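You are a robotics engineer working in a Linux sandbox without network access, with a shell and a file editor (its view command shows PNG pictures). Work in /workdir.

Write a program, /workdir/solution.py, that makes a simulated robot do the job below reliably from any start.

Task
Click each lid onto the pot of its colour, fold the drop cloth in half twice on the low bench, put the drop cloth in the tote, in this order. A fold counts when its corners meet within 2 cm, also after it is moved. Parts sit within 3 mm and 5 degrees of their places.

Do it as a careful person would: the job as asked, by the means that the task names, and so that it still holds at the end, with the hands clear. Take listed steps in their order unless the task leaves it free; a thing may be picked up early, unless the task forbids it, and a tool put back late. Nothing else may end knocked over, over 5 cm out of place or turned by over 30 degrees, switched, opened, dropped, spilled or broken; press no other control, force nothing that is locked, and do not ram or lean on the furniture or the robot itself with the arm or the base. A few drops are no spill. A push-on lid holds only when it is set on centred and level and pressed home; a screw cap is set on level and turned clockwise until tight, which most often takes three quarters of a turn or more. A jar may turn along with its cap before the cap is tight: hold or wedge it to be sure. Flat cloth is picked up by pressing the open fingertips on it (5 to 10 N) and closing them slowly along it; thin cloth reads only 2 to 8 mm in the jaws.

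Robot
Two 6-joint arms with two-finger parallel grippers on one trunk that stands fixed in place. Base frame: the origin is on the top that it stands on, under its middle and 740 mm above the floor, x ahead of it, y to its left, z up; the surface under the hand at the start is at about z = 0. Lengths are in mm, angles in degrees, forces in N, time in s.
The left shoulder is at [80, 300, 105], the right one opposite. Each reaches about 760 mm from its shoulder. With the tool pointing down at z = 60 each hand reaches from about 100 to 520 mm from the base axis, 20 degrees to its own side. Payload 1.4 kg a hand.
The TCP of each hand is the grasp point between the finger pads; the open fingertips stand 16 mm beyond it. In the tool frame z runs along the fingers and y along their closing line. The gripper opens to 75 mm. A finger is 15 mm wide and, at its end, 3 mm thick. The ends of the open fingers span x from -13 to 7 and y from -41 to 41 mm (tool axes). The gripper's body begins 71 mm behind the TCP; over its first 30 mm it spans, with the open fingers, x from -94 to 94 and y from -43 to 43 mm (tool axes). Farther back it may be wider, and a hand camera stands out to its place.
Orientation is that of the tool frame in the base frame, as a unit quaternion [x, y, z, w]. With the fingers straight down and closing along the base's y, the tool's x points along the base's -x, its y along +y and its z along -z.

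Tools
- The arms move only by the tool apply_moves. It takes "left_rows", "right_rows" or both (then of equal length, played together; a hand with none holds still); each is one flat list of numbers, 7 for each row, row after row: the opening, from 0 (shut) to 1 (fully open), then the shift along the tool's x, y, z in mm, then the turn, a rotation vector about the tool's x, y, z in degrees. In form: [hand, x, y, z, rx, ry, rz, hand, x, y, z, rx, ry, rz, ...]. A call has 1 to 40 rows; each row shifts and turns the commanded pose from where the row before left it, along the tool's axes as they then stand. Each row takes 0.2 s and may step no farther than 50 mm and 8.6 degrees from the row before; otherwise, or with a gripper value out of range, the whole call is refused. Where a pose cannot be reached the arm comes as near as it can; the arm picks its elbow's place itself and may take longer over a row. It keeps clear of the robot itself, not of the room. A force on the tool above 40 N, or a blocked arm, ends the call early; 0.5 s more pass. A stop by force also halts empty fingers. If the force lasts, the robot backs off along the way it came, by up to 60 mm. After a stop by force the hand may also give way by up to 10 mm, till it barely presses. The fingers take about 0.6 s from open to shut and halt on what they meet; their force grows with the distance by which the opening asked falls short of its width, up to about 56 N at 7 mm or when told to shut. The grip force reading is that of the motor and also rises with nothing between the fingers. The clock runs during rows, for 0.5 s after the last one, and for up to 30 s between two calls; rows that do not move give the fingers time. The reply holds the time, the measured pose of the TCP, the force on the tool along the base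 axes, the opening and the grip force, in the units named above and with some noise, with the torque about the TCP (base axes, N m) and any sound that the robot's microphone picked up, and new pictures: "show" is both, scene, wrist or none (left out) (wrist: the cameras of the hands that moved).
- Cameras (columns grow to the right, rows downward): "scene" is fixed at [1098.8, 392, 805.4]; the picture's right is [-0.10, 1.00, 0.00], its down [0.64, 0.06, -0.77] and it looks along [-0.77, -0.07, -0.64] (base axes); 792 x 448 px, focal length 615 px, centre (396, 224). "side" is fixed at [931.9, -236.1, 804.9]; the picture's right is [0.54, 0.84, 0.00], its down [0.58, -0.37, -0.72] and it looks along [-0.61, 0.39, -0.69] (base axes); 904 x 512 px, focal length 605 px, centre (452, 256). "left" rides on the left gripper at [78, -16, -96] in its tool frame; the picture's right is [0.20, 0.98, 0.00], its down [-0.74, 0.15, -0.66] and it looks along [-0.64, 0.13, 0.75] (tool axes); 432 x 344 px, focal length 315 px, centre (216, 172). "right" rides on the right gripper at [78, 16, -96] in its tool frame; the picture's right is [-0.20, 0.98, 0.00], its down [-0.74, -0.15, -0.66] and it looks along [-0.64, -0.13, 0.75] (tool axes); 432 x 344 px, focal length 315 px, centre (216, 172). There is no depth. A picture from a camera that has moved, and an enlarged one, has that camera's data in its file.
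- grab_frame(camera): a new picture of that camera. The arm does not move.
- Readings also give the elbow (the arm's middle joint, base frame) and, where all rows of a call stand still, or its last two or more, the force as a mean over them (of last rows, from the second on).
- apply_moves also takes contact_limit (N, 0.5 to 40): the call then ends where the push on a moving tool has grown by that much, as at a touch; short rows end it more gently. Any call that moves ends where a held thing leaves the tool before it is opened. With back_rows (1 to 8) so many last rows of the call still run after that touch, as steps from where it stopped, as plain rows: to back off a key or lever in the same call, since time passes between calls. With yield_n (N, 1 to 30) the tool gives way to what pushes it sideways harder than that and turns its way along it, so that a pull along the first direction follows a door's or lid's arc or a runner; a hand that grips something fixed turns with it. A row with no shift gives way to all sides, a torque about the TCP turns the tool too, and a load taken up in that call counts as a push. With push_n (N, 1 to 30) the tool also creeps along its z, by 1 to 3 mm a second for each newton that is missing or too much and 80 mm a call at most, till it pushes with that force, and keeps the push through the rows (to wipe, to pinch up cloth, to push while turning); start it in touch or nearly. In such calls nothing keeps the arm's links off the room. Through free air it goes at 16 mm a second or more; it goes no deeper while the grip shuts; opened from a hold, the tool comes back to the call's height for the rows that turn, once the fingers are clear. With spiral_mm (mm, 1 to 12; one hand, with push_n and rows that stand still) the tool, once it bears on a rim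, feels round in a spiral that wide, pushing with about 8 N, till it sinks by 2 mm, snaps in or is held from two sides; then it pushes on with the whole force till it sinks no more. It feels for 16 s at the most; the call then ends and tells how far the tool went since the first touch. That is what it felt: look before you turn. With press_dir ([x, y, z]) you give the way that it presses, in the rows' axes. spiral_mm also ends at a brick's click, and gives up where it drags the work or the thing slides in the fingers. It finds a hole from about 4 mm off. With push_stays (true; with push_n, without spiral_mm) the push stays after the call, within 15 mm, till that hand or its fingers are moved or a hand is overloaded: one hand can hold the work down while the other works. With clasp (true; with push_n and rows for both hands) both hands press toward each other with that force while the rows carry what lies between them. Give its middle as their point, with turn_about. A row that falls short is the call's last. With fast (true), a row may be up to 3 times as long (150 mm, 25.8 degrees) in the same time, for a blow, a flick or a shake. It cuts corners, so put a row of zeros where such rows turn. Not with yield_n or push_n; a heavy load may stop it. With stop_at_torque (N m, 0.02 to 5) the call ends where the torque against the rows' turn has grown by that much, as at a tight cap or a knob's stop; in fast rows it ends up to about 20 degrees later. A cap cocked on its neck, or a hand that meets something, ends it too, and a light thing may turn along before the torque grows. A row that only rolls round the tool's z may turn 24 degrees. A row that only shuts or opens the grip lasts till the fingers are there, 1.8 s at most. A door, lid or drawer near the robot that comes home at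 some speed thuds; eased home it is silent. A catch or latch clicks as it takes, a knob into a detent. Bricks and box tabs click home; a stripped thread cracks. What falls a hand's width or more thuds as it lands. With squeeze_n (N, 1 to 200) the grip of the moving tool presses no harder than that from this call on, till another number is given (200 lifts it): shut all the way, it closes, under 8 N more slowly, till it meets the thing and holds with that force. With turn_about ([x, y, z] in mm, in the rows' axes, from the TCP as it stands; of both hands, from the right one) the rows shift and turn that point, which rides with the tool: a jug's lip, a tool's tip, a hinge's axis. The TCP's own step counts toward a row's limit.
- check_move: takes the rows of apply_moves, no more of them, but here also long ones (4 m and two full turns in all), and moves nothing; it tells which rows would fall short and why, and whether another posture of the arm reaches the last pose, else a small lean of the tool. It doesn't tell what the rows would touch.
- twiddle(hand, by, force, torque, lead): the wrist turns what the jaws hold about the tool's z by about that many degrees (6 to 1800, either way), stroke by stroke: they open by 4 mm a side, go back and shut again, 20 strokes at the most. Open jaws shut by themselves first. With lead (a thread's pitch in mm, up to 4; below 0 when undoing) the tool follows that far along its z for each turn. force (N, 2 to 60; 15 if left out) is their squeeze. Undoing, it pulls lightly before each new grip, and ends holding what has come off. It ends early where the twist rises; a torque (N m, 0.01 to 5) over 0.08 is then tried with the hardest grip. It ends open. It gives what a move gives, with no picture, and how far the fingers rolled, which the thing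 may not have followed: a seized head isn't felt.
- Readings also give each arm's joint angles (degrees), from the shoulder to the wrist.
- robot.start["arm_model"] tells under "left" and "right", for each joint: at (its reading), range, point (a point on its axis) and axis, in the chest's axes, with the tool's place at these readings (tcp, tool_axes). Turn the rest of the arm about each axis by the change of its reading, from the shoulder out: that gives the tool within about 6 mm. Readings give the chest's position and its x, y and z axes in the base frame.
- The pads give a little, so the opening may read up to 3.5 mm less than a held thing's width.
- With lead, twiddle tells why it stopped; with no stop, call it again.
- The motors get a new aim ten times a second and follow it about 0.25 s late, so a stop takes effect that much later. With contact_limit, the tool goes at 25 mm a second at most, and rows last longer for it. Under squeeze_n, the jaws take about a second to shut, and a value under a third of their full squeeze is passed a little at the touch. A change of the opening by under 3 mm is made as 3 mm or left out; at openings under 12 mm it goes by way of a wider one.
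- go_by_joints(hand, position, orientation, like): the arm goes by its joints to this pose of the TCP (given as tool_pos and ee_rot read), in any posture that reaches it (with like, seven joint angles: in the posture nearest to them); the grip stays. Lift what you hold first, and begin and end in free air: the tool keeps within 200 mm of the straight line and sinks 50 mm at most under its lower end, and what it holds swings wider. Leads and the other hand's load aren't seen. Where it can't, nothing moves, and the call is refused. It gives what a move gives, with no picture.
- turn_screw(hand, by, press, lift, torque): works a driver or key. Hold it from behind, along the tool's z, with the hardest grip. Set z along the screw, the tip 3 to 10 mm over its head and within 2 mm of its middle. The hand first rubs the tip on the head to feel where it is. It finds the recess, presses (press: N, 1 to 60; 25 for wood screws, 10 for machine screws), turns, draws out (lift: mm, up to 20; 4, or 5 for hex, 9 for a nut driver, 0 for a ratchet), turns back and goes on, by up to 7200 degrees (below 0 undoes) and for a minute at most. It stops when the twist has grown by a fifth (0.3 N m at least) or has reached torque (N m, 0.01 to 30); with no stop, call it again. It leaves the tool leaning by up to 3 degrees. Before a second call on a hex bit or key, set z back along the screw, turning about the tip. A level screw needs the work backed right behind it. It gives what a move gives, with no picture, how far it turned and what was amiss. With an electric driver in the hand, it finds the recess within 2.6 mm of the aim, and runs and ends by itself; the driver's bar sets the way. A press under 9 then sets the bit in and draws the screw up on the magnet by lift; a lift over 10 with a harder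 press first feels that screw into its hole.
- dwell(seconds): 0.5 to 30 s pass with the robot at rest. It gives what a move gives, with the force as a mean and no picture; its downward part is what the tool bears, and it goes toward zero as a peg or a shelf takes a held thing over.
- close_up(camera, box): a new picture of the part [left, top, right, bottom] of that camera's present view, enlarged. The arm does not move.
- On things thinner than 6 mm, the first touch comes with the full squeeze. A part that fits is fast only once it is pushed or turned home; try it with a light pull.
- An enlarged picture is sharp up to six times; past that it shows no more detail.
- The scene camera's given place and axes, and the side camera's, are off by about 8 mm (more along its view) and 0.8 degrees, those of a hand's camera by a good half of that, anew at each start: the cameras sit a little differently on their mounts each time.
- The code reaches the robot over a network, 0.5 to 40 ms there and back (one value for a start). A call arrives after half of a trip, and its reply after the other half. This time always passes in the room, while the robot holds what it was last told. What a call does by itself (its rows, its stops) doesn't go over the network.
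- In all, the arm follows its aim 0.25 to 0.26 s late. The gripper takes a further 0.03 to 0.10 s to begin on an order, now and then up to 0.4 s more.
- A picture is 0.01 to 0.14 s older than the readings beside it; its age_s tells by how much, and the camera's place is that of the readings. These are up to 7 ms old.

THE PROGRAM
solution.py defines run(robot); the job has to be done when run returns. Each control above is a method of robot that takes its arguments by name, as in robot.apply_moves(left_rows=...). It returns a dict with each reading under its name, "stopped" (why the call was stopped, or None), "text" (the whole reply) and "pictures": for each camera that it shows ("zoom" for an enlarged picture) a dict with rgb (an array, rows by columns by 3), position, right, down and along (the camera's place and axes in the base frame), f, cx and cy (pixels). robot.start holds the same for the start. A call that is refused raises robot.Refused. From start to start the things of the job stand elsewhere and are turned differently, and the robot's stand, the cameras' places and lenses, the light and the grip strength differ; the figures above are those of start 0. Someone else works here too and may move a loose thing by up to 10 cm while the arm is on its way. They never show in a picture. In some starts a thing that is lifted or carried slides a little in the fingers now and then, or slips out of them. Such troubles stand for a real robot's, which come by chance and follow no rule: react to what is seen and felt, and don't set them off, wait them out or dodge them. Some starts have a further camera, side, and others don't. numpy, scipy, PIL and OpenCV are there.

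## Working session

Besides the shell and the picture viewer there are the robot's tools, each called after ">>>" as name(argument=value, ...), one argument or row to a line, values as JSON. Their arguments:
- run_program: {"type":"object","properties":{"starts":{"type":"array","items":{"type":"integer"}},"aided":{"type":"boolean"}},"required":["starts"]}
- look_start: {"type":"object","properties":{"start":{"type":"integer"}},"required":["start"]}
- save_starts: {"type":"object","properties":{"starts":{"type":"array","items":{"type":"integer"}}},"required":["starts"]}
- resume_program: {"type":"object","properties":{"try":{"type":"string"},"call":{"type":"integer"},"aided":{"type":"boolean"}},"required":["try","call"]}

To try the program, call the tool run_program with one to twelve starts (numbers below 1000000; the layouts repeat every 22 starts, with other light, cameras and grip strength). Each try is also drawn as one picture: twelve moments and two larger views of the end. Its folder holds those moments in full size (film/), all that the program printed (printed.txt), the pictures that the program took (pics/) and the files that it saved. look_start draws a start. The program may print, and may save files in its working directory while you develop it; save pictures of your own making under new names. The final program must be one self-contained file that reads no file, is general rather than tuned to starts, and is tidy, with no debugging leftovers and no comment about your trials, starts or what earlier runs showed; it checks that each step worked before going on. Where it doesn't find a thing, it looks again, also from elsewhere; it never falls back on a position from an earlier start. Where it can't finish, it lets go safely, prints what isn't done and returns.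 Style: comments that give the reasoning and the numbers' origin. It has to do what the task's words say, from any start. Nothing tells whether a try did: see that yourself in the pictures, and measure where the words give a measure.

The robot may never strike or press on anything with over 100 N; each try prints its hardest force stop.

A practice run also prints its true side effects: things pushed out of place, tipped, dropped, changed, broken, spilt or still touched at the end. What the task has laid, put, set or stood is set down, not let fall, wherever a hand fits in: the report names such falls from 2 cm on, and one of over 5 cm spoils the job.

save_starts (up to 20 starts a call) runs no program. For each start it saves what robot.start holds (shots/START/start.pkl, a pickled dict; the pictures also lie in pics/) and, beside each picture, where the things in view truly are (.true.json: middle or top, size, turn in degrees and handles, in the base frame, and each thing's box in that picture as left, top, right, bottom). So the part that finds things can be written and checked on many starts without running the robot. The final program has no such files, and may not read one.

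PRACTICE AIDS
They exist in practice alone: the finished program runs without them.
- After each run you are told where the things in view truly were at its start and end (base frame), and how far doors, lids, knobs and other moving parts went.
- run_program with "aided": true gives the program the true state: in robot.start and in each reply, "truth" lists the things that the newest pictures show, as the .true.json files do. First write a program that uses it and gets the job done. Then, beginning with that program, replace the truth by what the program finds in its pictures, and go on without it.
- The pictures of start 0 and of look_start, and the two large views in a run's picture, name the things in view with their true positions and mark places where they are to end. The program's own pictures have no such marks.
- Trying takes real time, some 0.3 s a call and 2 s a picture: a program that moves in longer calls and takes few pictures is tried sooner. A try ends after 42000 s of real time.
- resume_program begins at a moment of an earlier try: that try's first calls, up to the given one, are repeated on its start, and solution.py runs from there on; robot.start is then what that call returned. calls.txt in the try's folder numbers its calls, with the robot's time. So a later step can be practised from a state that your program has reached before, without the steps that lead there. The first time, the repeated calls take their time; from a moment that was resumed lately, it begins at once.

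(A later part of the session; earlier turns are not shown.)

```bash
cd /workdir; python3 dev/off.py 097; sh dev/nt.sh 097 230 | grep -E "## L|# shut|measured|TROUBLE|placed [lr]|rim|packet|## stow|## end" | sed -n '/measured/,$p' | cut -c1-190; cd dev; python3 ks.py 097 "(squared|stow|end) F" 4 420
```

```text
19    placed c3( 24   2 12) c2( 13  29 13) w349 | folded c3(  4  -3  1) c2( -3  12  4) w350 | patted c3(  0  -8  1) c2( -5  12  4) w350
99: # measured [-1.4 0. 0. ] left tip [33.8 4.6 83.9] o 75.10 {0: [12,-4,0],3: [5,1,0]}
103: # measured [ 6. 10.3 0. ] left tip [ 7.1 0.6 82.9] o 75.10 {1: [5,1,2],2: [10,14,3]}
113: # shut left tip [26.6 8. -1.1] o 2.20 {1: [26,0,6],2: [25,6,15]}
129: # shut right tip [18. -3.5 2.2] o 2.20 {}
131: ## L2 L3 L4 [[4,-1,0],[-292,-30,44],[-295,-35,35]] MAX 304 top 45.00 tip [-288. -32. 27.] outline [[0,-244,0],[4,-1,0],[-287,1,15],[-345,-207,0]]
134: ## L2 L3 L4 [[4,-1,0],[-228,-26,202],[-232,-32,195]] MAX 309 top 203.00 tip [-227. -27. 186.] outline [[0,-243,0],[4,-1,0],[-227,-13,170],[-239,-223,186]]
140: ## L2 L3 L4 [[5,-2,0],[-84,-34,114],[-84,-44,107]] MAX 148 top 119.00 tip [-90. -38. 99.] outline [[0,-244,0],[5,-2,0],[-174,3,4],[-179,-240,0]]
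145: ## L2 L3 L4 [[5,-2,0],[-49,-21,77],[-46,-30,70]] MAX 96 top 86.00 tip [-52. -26. 61.] outline [[0,-244,0],[5,-2,0],[-175,3,0],[-177,-241,2]]
150: ## L2 L3 L4 [[5,-2,0],[-31,-19,56],[-28,-28,47]] MAX 69 top 57.00 tip [-35. -21. 39.] outline [[0,-244,0],[5,-2,0],[-175,3,0],[-175,-240,7]]
154: placed right [-2.5 1.4 -0.6] yaw off 83.43 level 29.20
157: placed left [ 6. -1.2 0.6] yaw off 93.46 level -5.43
159: ## L2 L3 L4 [[4,-1,0],[-13,-11,29],[-9,-17,19]] MAX 35 top 32.00 tip [-12. -8. 12.] outline [[0,-240,1],[4,-1,0],[-176,6,2],[-172,-240,11]]
164: ## L2 L3 L4 [[4,1,0],[6,-5,7],[0,-19,8]] MAX 22 top 27.00 tip [-8. 46. 52.] outline [[0,-241,0],[4,1,0],[-175,5,5],[-172,-241,10]]
175: ## L2 L3 L4 [[5,1,0],[6,-4,6],[1,-17,7]] MAX 19 top 27.00 tip [ 5. -6. 109.] outline [[0,-241,0],[5,1,0],[-175,5,6],[-172,-241,10]]
179: # measured [11.3 10.6 0. ] left tip [-1. 6.4 84.9] o 75.10 {0: [5,-3,0],1: [15,11,7],2: [4,4,6],3: [1,0,0]}
185: packet 26.83 3 [396.3 130.1 0. ] 262.40 expected [391.1 122.7 0. ] 256.40
194: ## L2 L3 L4 [[5,1,0],[6,-4,7],[-6,-20,7]] MAX 24 top 26.00 tip [-106. -115. 62.] outline [[-172,-238,10],[0,-243,0],[5,1,0],[-175,6,2]]
197: packet 26.89 3 [390.7 142.1 0. ] 316.59 expected [409.5 125.5 0. ] 314.59
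206: # shut left tip [23.7 0.9 -4.5] o 2.20 {}
210: ## L2 L3 L4 [[4,3,0],[10,-1,7],[8,-21,7]] MAX 26 top 67.00 tip [ 84. -178. 28.] outline [[0,-294,1],[92,-177,34],[4,3,0],[-147,-97,0]]
213: ## stow t=678 [[314,386,20],[324,383,47],[307,386,42],[310,388,24]] [('l',1,204,2.2,'r')]
213: ## L2 L3 L4 [[4,0,4],[6,3,22],[-10,-2,27]] MAX 29 top 127.00 tip [ -2. -201. 74.] outline [[-150,-233,50],[0,-207,77],[6,3,22],[-168,-6,-19]]
218: ## stow t=683 [[309,536,5],[314,556,12],[307,566,8],[302,543,5]] [('l',1,209,1.9,'r')]
218: ## L2 L3 L4 [[7,7,0],[30,2,3],[20,-5,7]] MAX 30 top 59.00 tip [ 135. -179. 24.] outline [[0,-247,7],[137,-185,30],[30,2,3],[-112,-72,24]]
220: rim 99 []
229: ## stowed t=691 [[309,536,5],[314,556,12],[307,566,8],[302,543,5]] []
229: ## L2 L3 L4 [[7,7,0],[30,2,3],[20,-5,7]] MAX 30 top 53.00 tip [-48. 70. 251.] outline [[0,-247,7],[145,-190,20],[30,2,3],[-112,-72,24]]
233: # measured [17.3 3.2 0. ] left tip [11.1 1.6 81.9] o 75.10 {0: [24,-20,4],1: [24,0,11],2: [15,8,7],3: [16,-15,4]}
247: # measured [16.3 3.5 0. ] left tip [18.2 -3.1 84.9] o 75.10 {0: [24,-19,4],1: [24,2,11],2: [14,9,7],3: [15,-13,4]}
253: ## end t=720 [[308,537,5],[313,557,12],[305,566,8],[301,544,5]] []
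253: ## L2 L3 L4 [[7,7,0],[29,3,3],[20,-5,7]] MAX 29 top 53.00 tip [-101. 26. 249.] outline [[0,-248,7],[145,-193,20],[29,3,3],[-112,-73,23]]
255: rim 100 []
8
```

View /workdir/view/a.png

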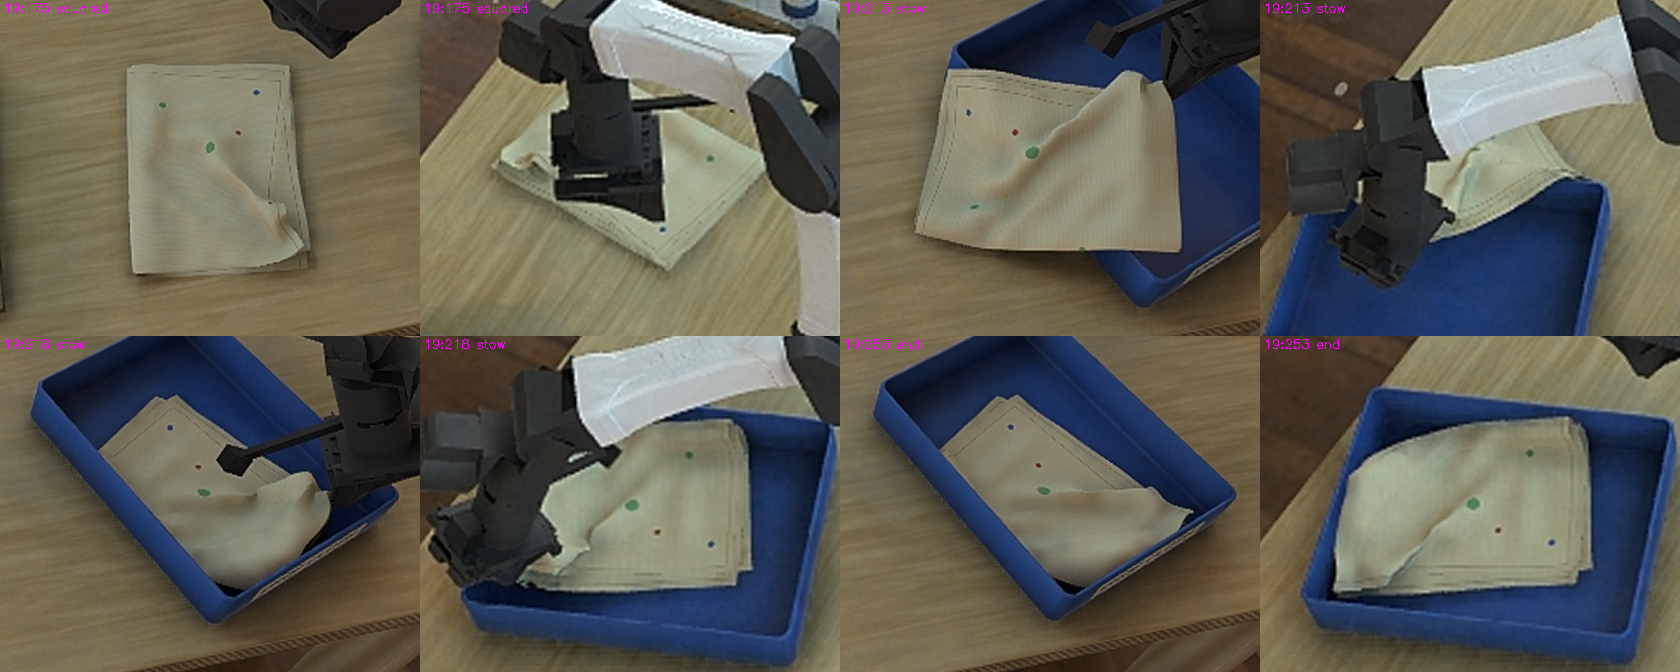

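```bash
cd /workdir; for d in runs/05[3-9]_* runs/06*_* runs/07[0-8]_*; do if grep -q "'twice')" $d/solution.py 2>/dev/null && grep -q "load(robot.*twice" $d/solution.py; then echo "=== $d"; awk '/^def main/{p=1} p' $d/solution.py | cut -c1-210 | head -9; grep -E "MAX|##" $d/notes.txt | sed -E 's/sides \[[^]]*\]//; s/, /,/g; s/t=[0-9]+//' | grep -E "shut|scoop|end|stowed" | cut -c1-130 | head -4; fi; done
```

```text
=== runs/054_start4
def main(robot):
    m=load(robot,'052_start4',Folder,'twice');m.take(robot.start);side=m.side
    for p,inward in ((side(212,10),side.yaw+135*DEG),(side(215,243),side.yaw-135*DEG)):
        s=snap(m,p,heading(p-m.near.base),'look')
        c=m.chart(s,p,90,.75).stack(Corner(p,inward),30) or Corner(p,inward)
        sweep(m,c,Z)
        snap(m,p,heading(p-m.near.base),'after')
    m.among(m.drapes(50),lambda:m.park(np.array([side(215,0),side(215,220),side(50,0),side(50,220)])))
    see(m,'swept');note([side.measure(p) for p in truth_corners(m)])
=== runs/055_start4
def main(robot):
    m=load(robot,'052_start4',Folder,'twice');m.take(robot.start);side=m.side
    try: m.stow(Corner(side(215,243),side.yaw-135*DEG))
    except Trouble as t: note('trouble',t)
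    a=m.near
    m.set_jaws({a:JAW})
    for k in (-40,40):
        s=m.look_at(a,m.tote.place*[1,1,0],heading(m.tote.place-a.base)+k*DEG,m.drapes(70),330)
        if s: keep(m,s,'look')
25: ## stowed  [[438,678,10],[318,524,26],[331,644,12],[518,503,1]]  []
32: ## end  [[438,678,10],[318,524,26],[331,644,12],[518,503,1]]  []
=== runs/056_start4
def main(robot):
    m=load(robot,'052_start4',Folder,'twice');m.take(robot.start);side=m.side
    try: m.stow(Corner(V(307,279,1),side.yaw-135*DEG))
    except Trouble as t: note('trouble',t)
    a=m.near
    m.set_jaws({a:JAW})
    for k in (-40,40):
        s=m.look_at(a,m.tote.place*[1,1,0],heading(m.tote.place-a.base)+k*DEG,m.drapes(70),330)
        if s: keep(m,s,'look')
11: ## shut  [[316,276,16],[325,250,39],[318,282,18],[321,267,22]]  [('l',3,23,4.1,'r')]
26: ## stowed  [[311,496,10],[311,525,48],[292,502,35],[317,504,23]]  []
33: ## end  [[311,496,10],[311,525,48],[292,502,35],[317,504,23]]  []
=== runs/057_start4
def main(robot):
    m=load(robot,'052_start4',Folder,'twice');m.take(robot.start);side=m.side;a=m.near
    corner=Corner(V(530,188,1),side.yaw+135*DEG)
    tool,chart=m.approach(a,corner,29,both_ways=True)
    note(chart.stack(corner,30))
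    m.pinch(a,corner,tool,26);keep(m,m.hand_shot(a),'shut');see(m,'shut')
    u=along(15*DEG);v=along(105*DEG);T=lambda p,q,z:at_height(m.tote.place,z)+p*u+q*v
    def wish(y,l): return {a:tool_axes(y*DEG,l*DEG)}
    m.carry({a:[V(540,215,20),V(530,290,25)]},wish(50,10),speed=70);see(m,'1')
13: ## shut  [[324,281,1],[318,267,14],[333,294,12],[328,272,2]]  [('l',3,187,3.7,'r')]
37: ## end  [[310,649,5],[313,643,15],[301,693,9],[307,650,5]]  []
=== runs/060_start4
def main(robot):
    m=load(robot,'052_start4',Folder,'twice');m.take(robot.start);side=m.side;a=m.near
    corner=Corner(V(307,279,1),side.yaw-135*DEG)
    cross(m,a,corner,50,18,5,22,10);keep(m,m.hand_shot(a),'shut');see(m,'shut')
    u=along(15*DEG);v=along(105*DEG);T=lambda p,q,z:at_height(m.tote.place,z)+p*u+q*v
    y0=yaw_of(a.wish)/DEG;note('yaw',y0)
    def wish(y,l): return {a:tool_axes((y0+y)*DEG,l*DEG)}
    m.carry({a:[V(315,280,25)]},speed=50);keep(m,m.hand_shot(a),'up');see(m,'0')
    m.carry({a:[V(340,330,35),V(400,400,60)]},wish(-10,10),speed=70);see(m,'1')
12: ## shut  [[307,276,1],[329,247,23],[322,244,34],[323,245,4]]  []
37: ## end  [[449,486,1],[270,651,17],[263,671,27],[272,660,5]]  []
=== runs/063_start4
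def main(robot):
    m=load(robot,'062_start4',Stower,'twice');m.take(robot.start)
    m.stow(m.lower,170)
12: ## scooped  [[304,283,16],[296,293,26],[310,268,30],[301,292,1]]  [('l',3,15,4.4,'r')]
35: ## stowed  [[262,668,15],[240,649,5],[264,642,48],[415,478,2]]  []
=== runs/064_start4
def main(robot):
    m,frame,width,T=setup(robot);a=m.left
    m.take_stack(a,m.lower[m.right],scoop(26),spread=20,both_ways=True);see(m,'shut');note(spread(m))
    drag(m,a,[V(535,250,20),V(480,370,40),T(-40,-140,88),T(-30,-20,80),T(20,60,55),T(115,75,20)])
    finish(m,a)
12: ## shut  [[312,292,4],[315,296,10],[321,280,15],[312,295,1]]  [('l',2,200,2.4,'r')]
36: ## end  [[292,617,5],[290,621,9],[294,609,15],[288,601,5]]  []
=== runs/066_start4
def main(robot):
    m,frame,width,T=setup(robot);a=m.left
    c=Corner(V(514,172,1),m.lower[m.right].inward+5*DEG);p=scoop(29)
    tool,chart=m.approach(a,c,p,spread=20,both_ways=True);m.close_on(a,c,p,tool);keep(m,m.hand_shot(a),'shut');see(m,'shut');note(spread(m))
    drag(m,a,[V(535,250,20),V(480,370,40),T(-40,-140,88),T(-30,-20,80),T(20,60,55),T(115,75,20)])
    finish(m,a)
12: ## shut  [[329,292,3],[328,298,13],[333,283,15],[330,295,1]]  [('l',2,184,2.4,'r')]
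36: ## end  [[342,367,1],[488,502,37],[473,498,22],[345,360,6]]  []
=== runs/067_start4
def main(robot):
    m,frame,width,T=setup(robot);a=m.left
    wide(m,a,Corner(V(514,172,1),m.lower[m.right].inward+5*DEG),54,70)
    drag(m,a,[V(505,240,20),V(470,370,40),T(-40,-140,88),T(-30,-20,80),T(20,55,55),T(100,60,20)])
    iron(m,a,0*UP,60)
13: ## shut  [[324,290,3],[317,298,14],[324,283,15],[325,293,1]]  [('l',2,179,3.1,'r')]
=== runs/068_start4
def main(robot):
    m,frame,width,T=setup(robot);a=m.left
    c=Corner(V(309,294,1),285*DEG)
    wide(m,a,c,55,72,-90)
    drag(m,a,[V(335,290,20),V(400,380,40),T(50,-140,88),T(45,-20,80),T(0,50,55),T(-70,45,20)])
    iron(m,a,-30*along(yaw_of(a.pose[1])-a.hold.yaw),60)
12: ## shut  [[316,265,2],[308,276,5],[318,252,4],[317,268,1]]  [('l',2,4,3.4,'r')]
39: ## end  [[325,468,1],[262,687,5],[283,679,7],[318,449,1]]  []
=== runs/069_start4
def main(robot):
    m,frame,width,T=setup(robot);a=m.left
    note('tote',m.tote.place,heading(m.tote.axes[:,0])/DEG,spread(m))
    c=Corner(frame(-170),frame.yaw+np.pi/4)
    c=m.take_stack(a,c,scoop(20),spread=20,both_ways=True);see(m,'scooped');note(spread(m),'o',a.opening,'yaw',yaw_of(a.pose[1])/DEG)
    y0=yaw_of(a.pose[1])/DEG;d=along(118*DEG);p=at_height(a.tip,0)
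    stops=[p+40*d+60*UP,p+150*d+130*UP,p+300*d+170*UP,T(-80,-150,170),T(-45,-30,110),T(20,55,65),T(115,75,20)]
    drag(m,a,stops,[y0,y0,y0,y0-10,y0-30,y0-50,y0-70]);finish(m,a)
13: ## scooped  [[310,291,3],[302,299,14],[312,283,15],[311,294,1]]  [('l',2,266,2.0,'r')]
=== runs/070_start4
def main(robot):
    m,frame,width,T=setup(robot);a=m.left
    c=Corner(frame(-170),frame.yaw+np.pi/4)
    c=m.take_stack(a,c,scoop(20),spread=20,both_ways=True);note(spread(m),'o',a.opening,'yaw',yaw_of(a.pose[1])/DEG)
    y0=yaw_of(a.pose[1])/DEG;d=along(118*DEG);p=at_height(a.tip,0)
    def go(stops,yaw=None,speed=120):
        m.carry({a:stops},None if yaw is None else {a:tool_axes(yaw*DEG)},speed=speed,rest=3);see(m,'g');note(spread(m),'tip',a.tip,'yaw %.0f'%(yaw_of(a.pose[1])/DEG))
    go([p+30*d+80*UP,p+120*d+220*UP,p+200*d+300*UP])
    go([p+260*d+400*UP])
42: ## end  [[380,616,5],[355,637,5],[363,633,6],[407,587,5]]  []
=== runs/071_start4
def main(robot):
    m,frame,width,T=setup(robot);a=m.left
    c=Corner(frame(-170),frame.yaw+np.pi/4)
    c=m.take_stack(a,c,nip(3,-1),layered=True,spread=20);see(m,'nipped');note(spread(m),'o',a.opening,'yaw',yaw_of(a.pose[1])/DEG)
    drag(m,a,[V(480,5,25),V(540,20,40),V(590,100,60)]);finish(m,a)
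=== runs/072_start4
def main(robot):
    m=load(robot,'062_start4',Stower,'twice');m.take(robot.start)
    note(m.stow(m.lower))
18: ## scooped  [[313,292,3],[307,298,13],[317,282,16],[314,295,1]]  [('l',2,184,2.7,'r')]
50: ## stowed  [[304,674,5],[293,666,14],[302,656,17],[302,664,5]]  []
=== runs/073_start4
def main(robot):
    m,frame,width,T=setup(robot)
    lower=m.draw_in(m.lower);see(m,'slid');note(spread(m))
    note(m.stow(lower));note(spread(m))
23: ## scooped  [[242,273,4],[245,277,11],[249,262,15],[243,276,1]]  [('l',2,180,2.4,'r')]
49: ## stowed  [[290,634,5],[290,640,7],[290,626,16],[288,613,5]]  []
=== runs/074_start4
def main(robot):
    m,frame,width,T=setup(robot);a=m.left
    mid=frame(-85,120);C=frame(-170);pull=heading(T(0,0,0)-T(-60,-333,0))
    angle=wrap(pull-heading(C-mid));note('angle',angle/DEG)
    twist(m,a,mid,T(-60,-333,0),angle+8*DEG)
    c=Corner(T(-60,-333,0)+145*along(pull),pull+np.pi+10*DEG)
    m.among(m.drapes(50),lambda:m.park(c.place[None],[a]));see(m,'twisted')
    cstow(m,c,WAY_BY_CENTRE,T)
=== runs/075_start4
def main(robot):
    m,frame,width,T=setup(robot);a=m.left
    mid=frame(-85,120);C=frame(-170);pull=heading(T(0,0,0)-T(-60,-333,0))
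    angle=wrap(pull-heading(C-mid));note('angle',angle/DEG)
    twist(m,a,mid,T(-70,-320,0),angle+18*DEG,-14)
    m.among(m.drapes(50),lambda:m.park(mid[None],[a]));see(m,'twisted')
    t=[t for t in m.robot.truth if t['name']=='drop cloth'][0];mid=at_height(np.array(t['centre']),0);v=truth_corners(m).mean(0)
    c=Corner(2*mid-v,heading(v-mid)+10*DEG)
    cstow(m,c,WAY_BY_CENTRE,T)
26: ## scooped  [[292,141,3],[288,130,12],[301,143,15],[289,141,1]]  [('l',2,227,4.1,'r')]
47: ## end  [[339,515,6],[339,503,10],[352,504,17],[340,511,5]]  []
=== runs/076_start4
def main(robot): variant(robot,((-110,-140,88),(-120,-20,85),(-80,68,75),(20,78,55),(118,78,25)))
30: ## end  [[276,685,23],[333,696,20],[370,692,12],[263,679,5]]  []
=== runs/077_start4
def main(robot): variant(robot,((15,-140,88),(15,-20,80),(25,68,50),(70,76,35),(118,78,25)))
30: ## end  [[299,602,6],[298,606,11],[302,595,16],[298,588,5]]  []
=== runs/078_start4
def main(robot): variant(robot,((-60,-150,80),(-45,-80,72),(-10,0,55),(45,62,35),(118,78,25)))
30: ## end  [[288,621,6],[286,624,12],[291,616,15],[285,608,5]]  []
```

```bash
cd /workdir; cp -r src bak/src_097; wc -l src/*; cat src/j_stow.py
```

```text
   329 src/a_core.py
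   276 src/b_motion.py
   381 src/c_sight.py
   395 src/d_survey.py
   248 src/e_lids.py
   241 src/f_hands.py
   239 src/g_chart.py
   560 src/h_spread.py
   499 src/i_fold.py
   183 src/j_stow.py
    30 src/z_run.py
  3381 total


# ----------------------------------------------------------------------------
# Stowing: only one arm reaches into the tote. Hung from one hand the layers would fan out,
# so the hand drags the cloth over the rim, where friction keeps them together. It leads the
# cloth by the second fold's open end, where the fold joins what the fingers do not get.
# ----------------------------------------------------------------------------

# A packet is the frame of the folded cloth's middle. Its leading corner lies at -QUARTER.
QUARTER = np.array([WIDTH / 4, HALF_LONG / 2])
TRAIL = heading(QUARTER)  # dragged, the cloth trails this far off the packet's way ahead
HITCH = 180.0  # and it turns like a trailer of this length
# The fingertips' way from the tote's middle: toward its far wall, along it, and up. The open
# corners run 140 mm to the side and must still cross the near wall. The last legs swing the
# cloth round, till its long side lies along the tote's. A lower hand would draw the tote along.
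WAY_IN = ((-150, 0, 92), (-80, 10, 100), (0, 20, 95))
WAY_ROUND = ((60, 35, 70), (78, 75, 45), (80, 122, 28))


class Stower(Folder):
    def packet_of(self, lower):
        frame, width = self.frame_of(lower)
        return Frames(frame(-QUARTER[0], width / 2), frame.yaw + np.pi, -frame.side)

    @staticmethod
    def packet_corner(packet, side):
        """The leading corner (-1) or the open ones (1)."""
        return Corner(packet(-QUARTER[0], side * QUARTER[1]), packet.yaw - side * packet.side * np.pi / 4)

    def tote_frame(self, side):
        """The tote's middle, with the way ahead to its far long wall."""
        ahead = self.tote.axes[:, 1] * np.sign(self.tote.axes[:, 1] @ (self.tote.place - self.middle))
        return Frames(at_height(self.tote.place, 0), heading(ahead), side)

    # -- lining the cloth up with the tote --------------------------------------

    def find_packet(self, expected):
        """The folded cloth as the fixed cameras show it, about there."""
        self.among(self.drapes(50), lambda: self.park(square_round(expected.origin, 120, 60, 0)))
        charts = [self.chart(shot, expected.origin, 270, 2.5, 2 * LAYER)
                  for shot in self.fixed_shots(box_corners(expected.origin, [250, 250, 5]))]
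        ahead, across, turned = grid(*[np.arange(-100, 101, 5)] * 2, np.arange(-69, 70, 3) * DEG)
        packets = Frames(expected(ahead, across), expected.yaw + turned, expected.side)
        pairs = [(QUARTER * (out + at * out[::-1]) - 9 * out, QUARTER * (out + at * out[::-1]) + 9 * out)
                 for out in RING[::12, :2] for at in np.linspace(-0.8, 0.8, 7)]
        fits = outline_fits(charts, packets, pairs)
        best = fits > fits.max() - 1
        note('packet', fits.max(), best.sum(), packets.origin[best].mean(0), packets.yaw[best].mean() / DEG, 'expected', expected.origin, expected.yaw / DEG)
        if fits.max() < 9:
            return expected
        return Frames(packets.origin[best].mean(0), packets.yaw[best].mean(), expected.side)

    def strain_of_stow(self, packets):
        """The leading corner should point where the way into the tote begins, and be easy to take."""
        tote, corner = self.tote_frame(packets.side), self.packet_corner(packets, -1)
        pull = packets.yaw + packets.side * TRAIL + np.pi
        bearing = heading(tote(*WAY_IN[1]) - packets.origin)
        slant = packets.side * wrap(bearing - tote.yaw) / DEG
        return (np.abs(wrap(pull - bearing)) / (5 * DEG) + np.maximum(np.abs(slant - 12) - 10, 0) / 3
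                + shortfall(self.room(corner.place), 50, -np.inf) / 3
                + np.minimum(self.strain_at_bench(self.stower, scoop(26).place(corner), corner.inward,
                                                  20, True, 69, alone=True)[0], 60) / 2)

    def plan_packet(self, packet):
        """Where the cloth is best turned toward the tote. The hand that does it has to stand
        upright, and the corners sweep a circle of 151 mm."""
        places = self.frames(np.zeros(1), 15).origin
        reach = norm((places - self.near.base)[:, :2])
        pull = heading(self.tote_frame(packet.side)(*WAY_IN[1]) - places)
        cost = (shortfall(self.room(places), 175, 120) / 4 + shortfall(-reach, -420, -500) / 6
                + shortfall(reach, 260, 200) / 8 + norm(places - packet.origin) / 40)
        packets = Frames(places, pull + np.pi - packet.side * TRAIL, packet.side)[np.isfinite(cost)]
        cost = cost[np.isfinite(cost)] + self.strain_of_stow(packets)
        note('goal', packets.origin[cost.argmin()], packets.yaw[cost.argmin()] / DEG, cost.min())
        return packets[[cost.argmin()]]

    def shove(self, packet, shift, angle):
        """The near hand's open fingertips press on the cloth's middle, and slide or turn it."""
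        arm, shares = self.near, np.linspace(0, 1, 13)
        yaw, lean = grid(np.arange(0, 360, 10), np.arange(-10, 41, 5))
        tools = tool_axes(yaw[:, None] * DEG + shares * angle, lean[:, None] * DEG + 0 * shares)
        tips = packet.origin + 3 * LAYER * UP + shares[:, None] * shift
        low, high = (arm.for_tip(tips + up * UP, tools) for up in (0, 40))
        cost = (shortfall(np.minimum(arm.room_in_joints(low), arm.room_in_joints(high)).min(1) / DEG, 20, 5) / 2
                + shortfall(self.clearance(arm, low, JAW, touch=30).min(1), 25, 8) / 3 + np.abs(lean) / 4)
        best = cost.argmin()
        note('shove', shift, angle / DEG, 'cost', cost[best], yaw[best], lean[best])
        if np.isinf(cost[best]):
            return packet
        self.set_jaws({arm: JAW})
        self.among(self.drapes(35), lambda: self.travel(arm, high[best, 0]))
        self.follow({arm: joint_line(arm.q, low[best, 0])}, 60, rest=1)
        # Under 10 N the cloth drags on the bench with about 4 N.
        self.bear(arm, 3 * unit(shift) - 10 * UP)
        self.follow({arm: low[best]}, 100, rest=1)
        note('shoved', arm.tip - tips[-1], self.reply[arm.name + '_force'])
        self.bear(arm, 0 * UP, 2)
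        self.dip(arm, -50)
        see(self, 'shoved')
        return self.find_packet(Frames(at_height(arm.tip, 0), packet.yaw + 0.8 * angle, packet.side))

    def line_up(self, packet):
        """Slides the cloth to where there is room, and turns it. Both at once would wrinkle it."""
        for _ in range(6):
            goal = self.plan_packet(packet)
            now = Frames(packet.origin[None], np.array([packet.yaw]), packet.side)
            shift, angle = goal.origin[0] - packet.origin, wrap(goal.yaw[0] - packet.yaw)
            note('strain', self.strain_of_stow(now), self.strain_of_stow(goal))
            if self.strain_of_stow(now)[0] < self.strain_of_stow(goal)[0] + 5:
                break
            if norm(shift) > 35 or abs(angle) < 12 * DEG:
                packet = self.shove(packet, shift, 0.0)
            else:
                packet = self.shove(packet, 0 * shift, np.clip(1.1 * angle, -100 * DEG, 100 * DEG))
        return packet

    # -- over the rim -----------------------------------------------------------

    def drag(self, arm, stops, tail):
        """Leads the cloth through these stops. The hand turns along with the cloth, whose tail
        is at first in this place. Gives where it is then."""
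        tip, postures = arm.tip, [arm.q]
        for stop in stops:
            for tip in np.linspace(tip, stop, 10):
                tail = tip + HITCH * unit(at_height(tail - tip, 0))
            postures.append(self.upright(arm, stop, heading(tail - tip) + arm.hold.yaw, postures[-1]))
        note('clear', self.clearance(arm, through(postures, 12), touch=30).min())
        if not self.follow({arm: through(postures, 12)}, 90, rest=1):
            raise Trouble(f"the cloth was not carried through: {self.stop}")
        see(self, 'stow')
        return tail

    def cloth_on_rim(self):
        """How long a part of the tote's rim shows its colour to no fixed camera."""
        tote, middle = self.tote, Tote.HALF - Tote.WALL / 2
        turning = np.array([(1, 1), (-1, 1), (-1, -1), (1, -1), (1, 1)]) * middle
        rim = tote.place + np.c_[through(turning, 25), np.full(100, Tote.HEIGHT)] @ tote.axes.T
        seen, blue = np.zeros((2, 100), bool)
        for shot in self.fixed_shots(box_corners(tote.place + 30 * UP, [220, 200, 30])):
            keep(self, shot, 'rim')
            near = rim[:, None] + np.vstack([4 * RING[::12], 9 * RING[::12], -8 * UP])
            seen |= shot.sees(rim)
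            blue |= shot.sees(rim) & (shot.sample(shot.scores["blue"], near).max(1) > 0.4)
        note('rim', seen.sum(), np.flatnonzero(seen & ~blue))
        return (seen & ~blue).mean() * 4 * middle.sum()

    def stow(self, lower):
        """Puts the folded cloth in the tote, and sees that its corners still meet. Gives what is amiss."""
        self.look_for_tote()
        arm, packet = self.stower, self.line_up(self.find_packet(self.packet_of(lower)))
        corner, tote = self.packet_corner(packet, -1), self.tote_frame(packet.side)
        # The hand faces away from its base when it is over the tote.
        back = along(corner.inward) @ (tote(*WAY_IN[0]) - arm.base) < 0
        corner = self.take_stack(arm, corner, scoop(26, np.pi * back), layered=True, spread=20)
        see(self, 'scooped')
        first = arm.tip - 40 * along(corner.inward)
        first[2] = np.clip(130 - self.from_tote(first), 25, 90)
        stops = [tote(*stop) for stop in WAY_IN if stop[0] > tote.measure(first)[0]]
        tail = self.drag(arm, [first, *stops], packet.origin)
        self.find_tote(self.tote.place)
        tote = self.tote_frame(packet.side)
        tail = self.drag(arm, [tote(*stop) for stop in WAY_ROUND], tail)
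        # Raising the hand draws the cloth's tail in.
        for up in (130, 170):
            if self.cloth_on_rim() <= 25:
                break
            self.drag(arm, [at_height(arm.tip, up), arm.tip], tail)
        yaw = heading(tail - arm.tip) - packet.side * TRAIL
        packet = Frames(at_height(arm.tip + 125 * unit(tail - arm.tip), 0), yaw, packet.side)
        self.lift_off([arm])
        self.stowed = True
        self.carry({arm: [at_height(arm.tip - 30 * unit(at_height(arm.tip - arm.base, 0)), 130)]})
        save(self, 'in', packet=packet)
        self.look_for_tote()
        see(self, 'stowed')
        gap = self.check_stack(arm, self.packet_corner(packet, 1), 4, GAP_ALLOWED).gap
        self.carry({arm: [at_height(arm.tip, max(arm.tip[2], 130))]})
        self.look_for_tote()
        see(self, 'end')
        if self.cloth_on_rim() > 25:
            self.begin_anew("the cloth hangs over the tote's rim")
            return ["the cloth hangs over the tote's rim"]
        return [] if gap <= GAP_ALLOWED else ["the cloth's corners are not seen to meet"]
```

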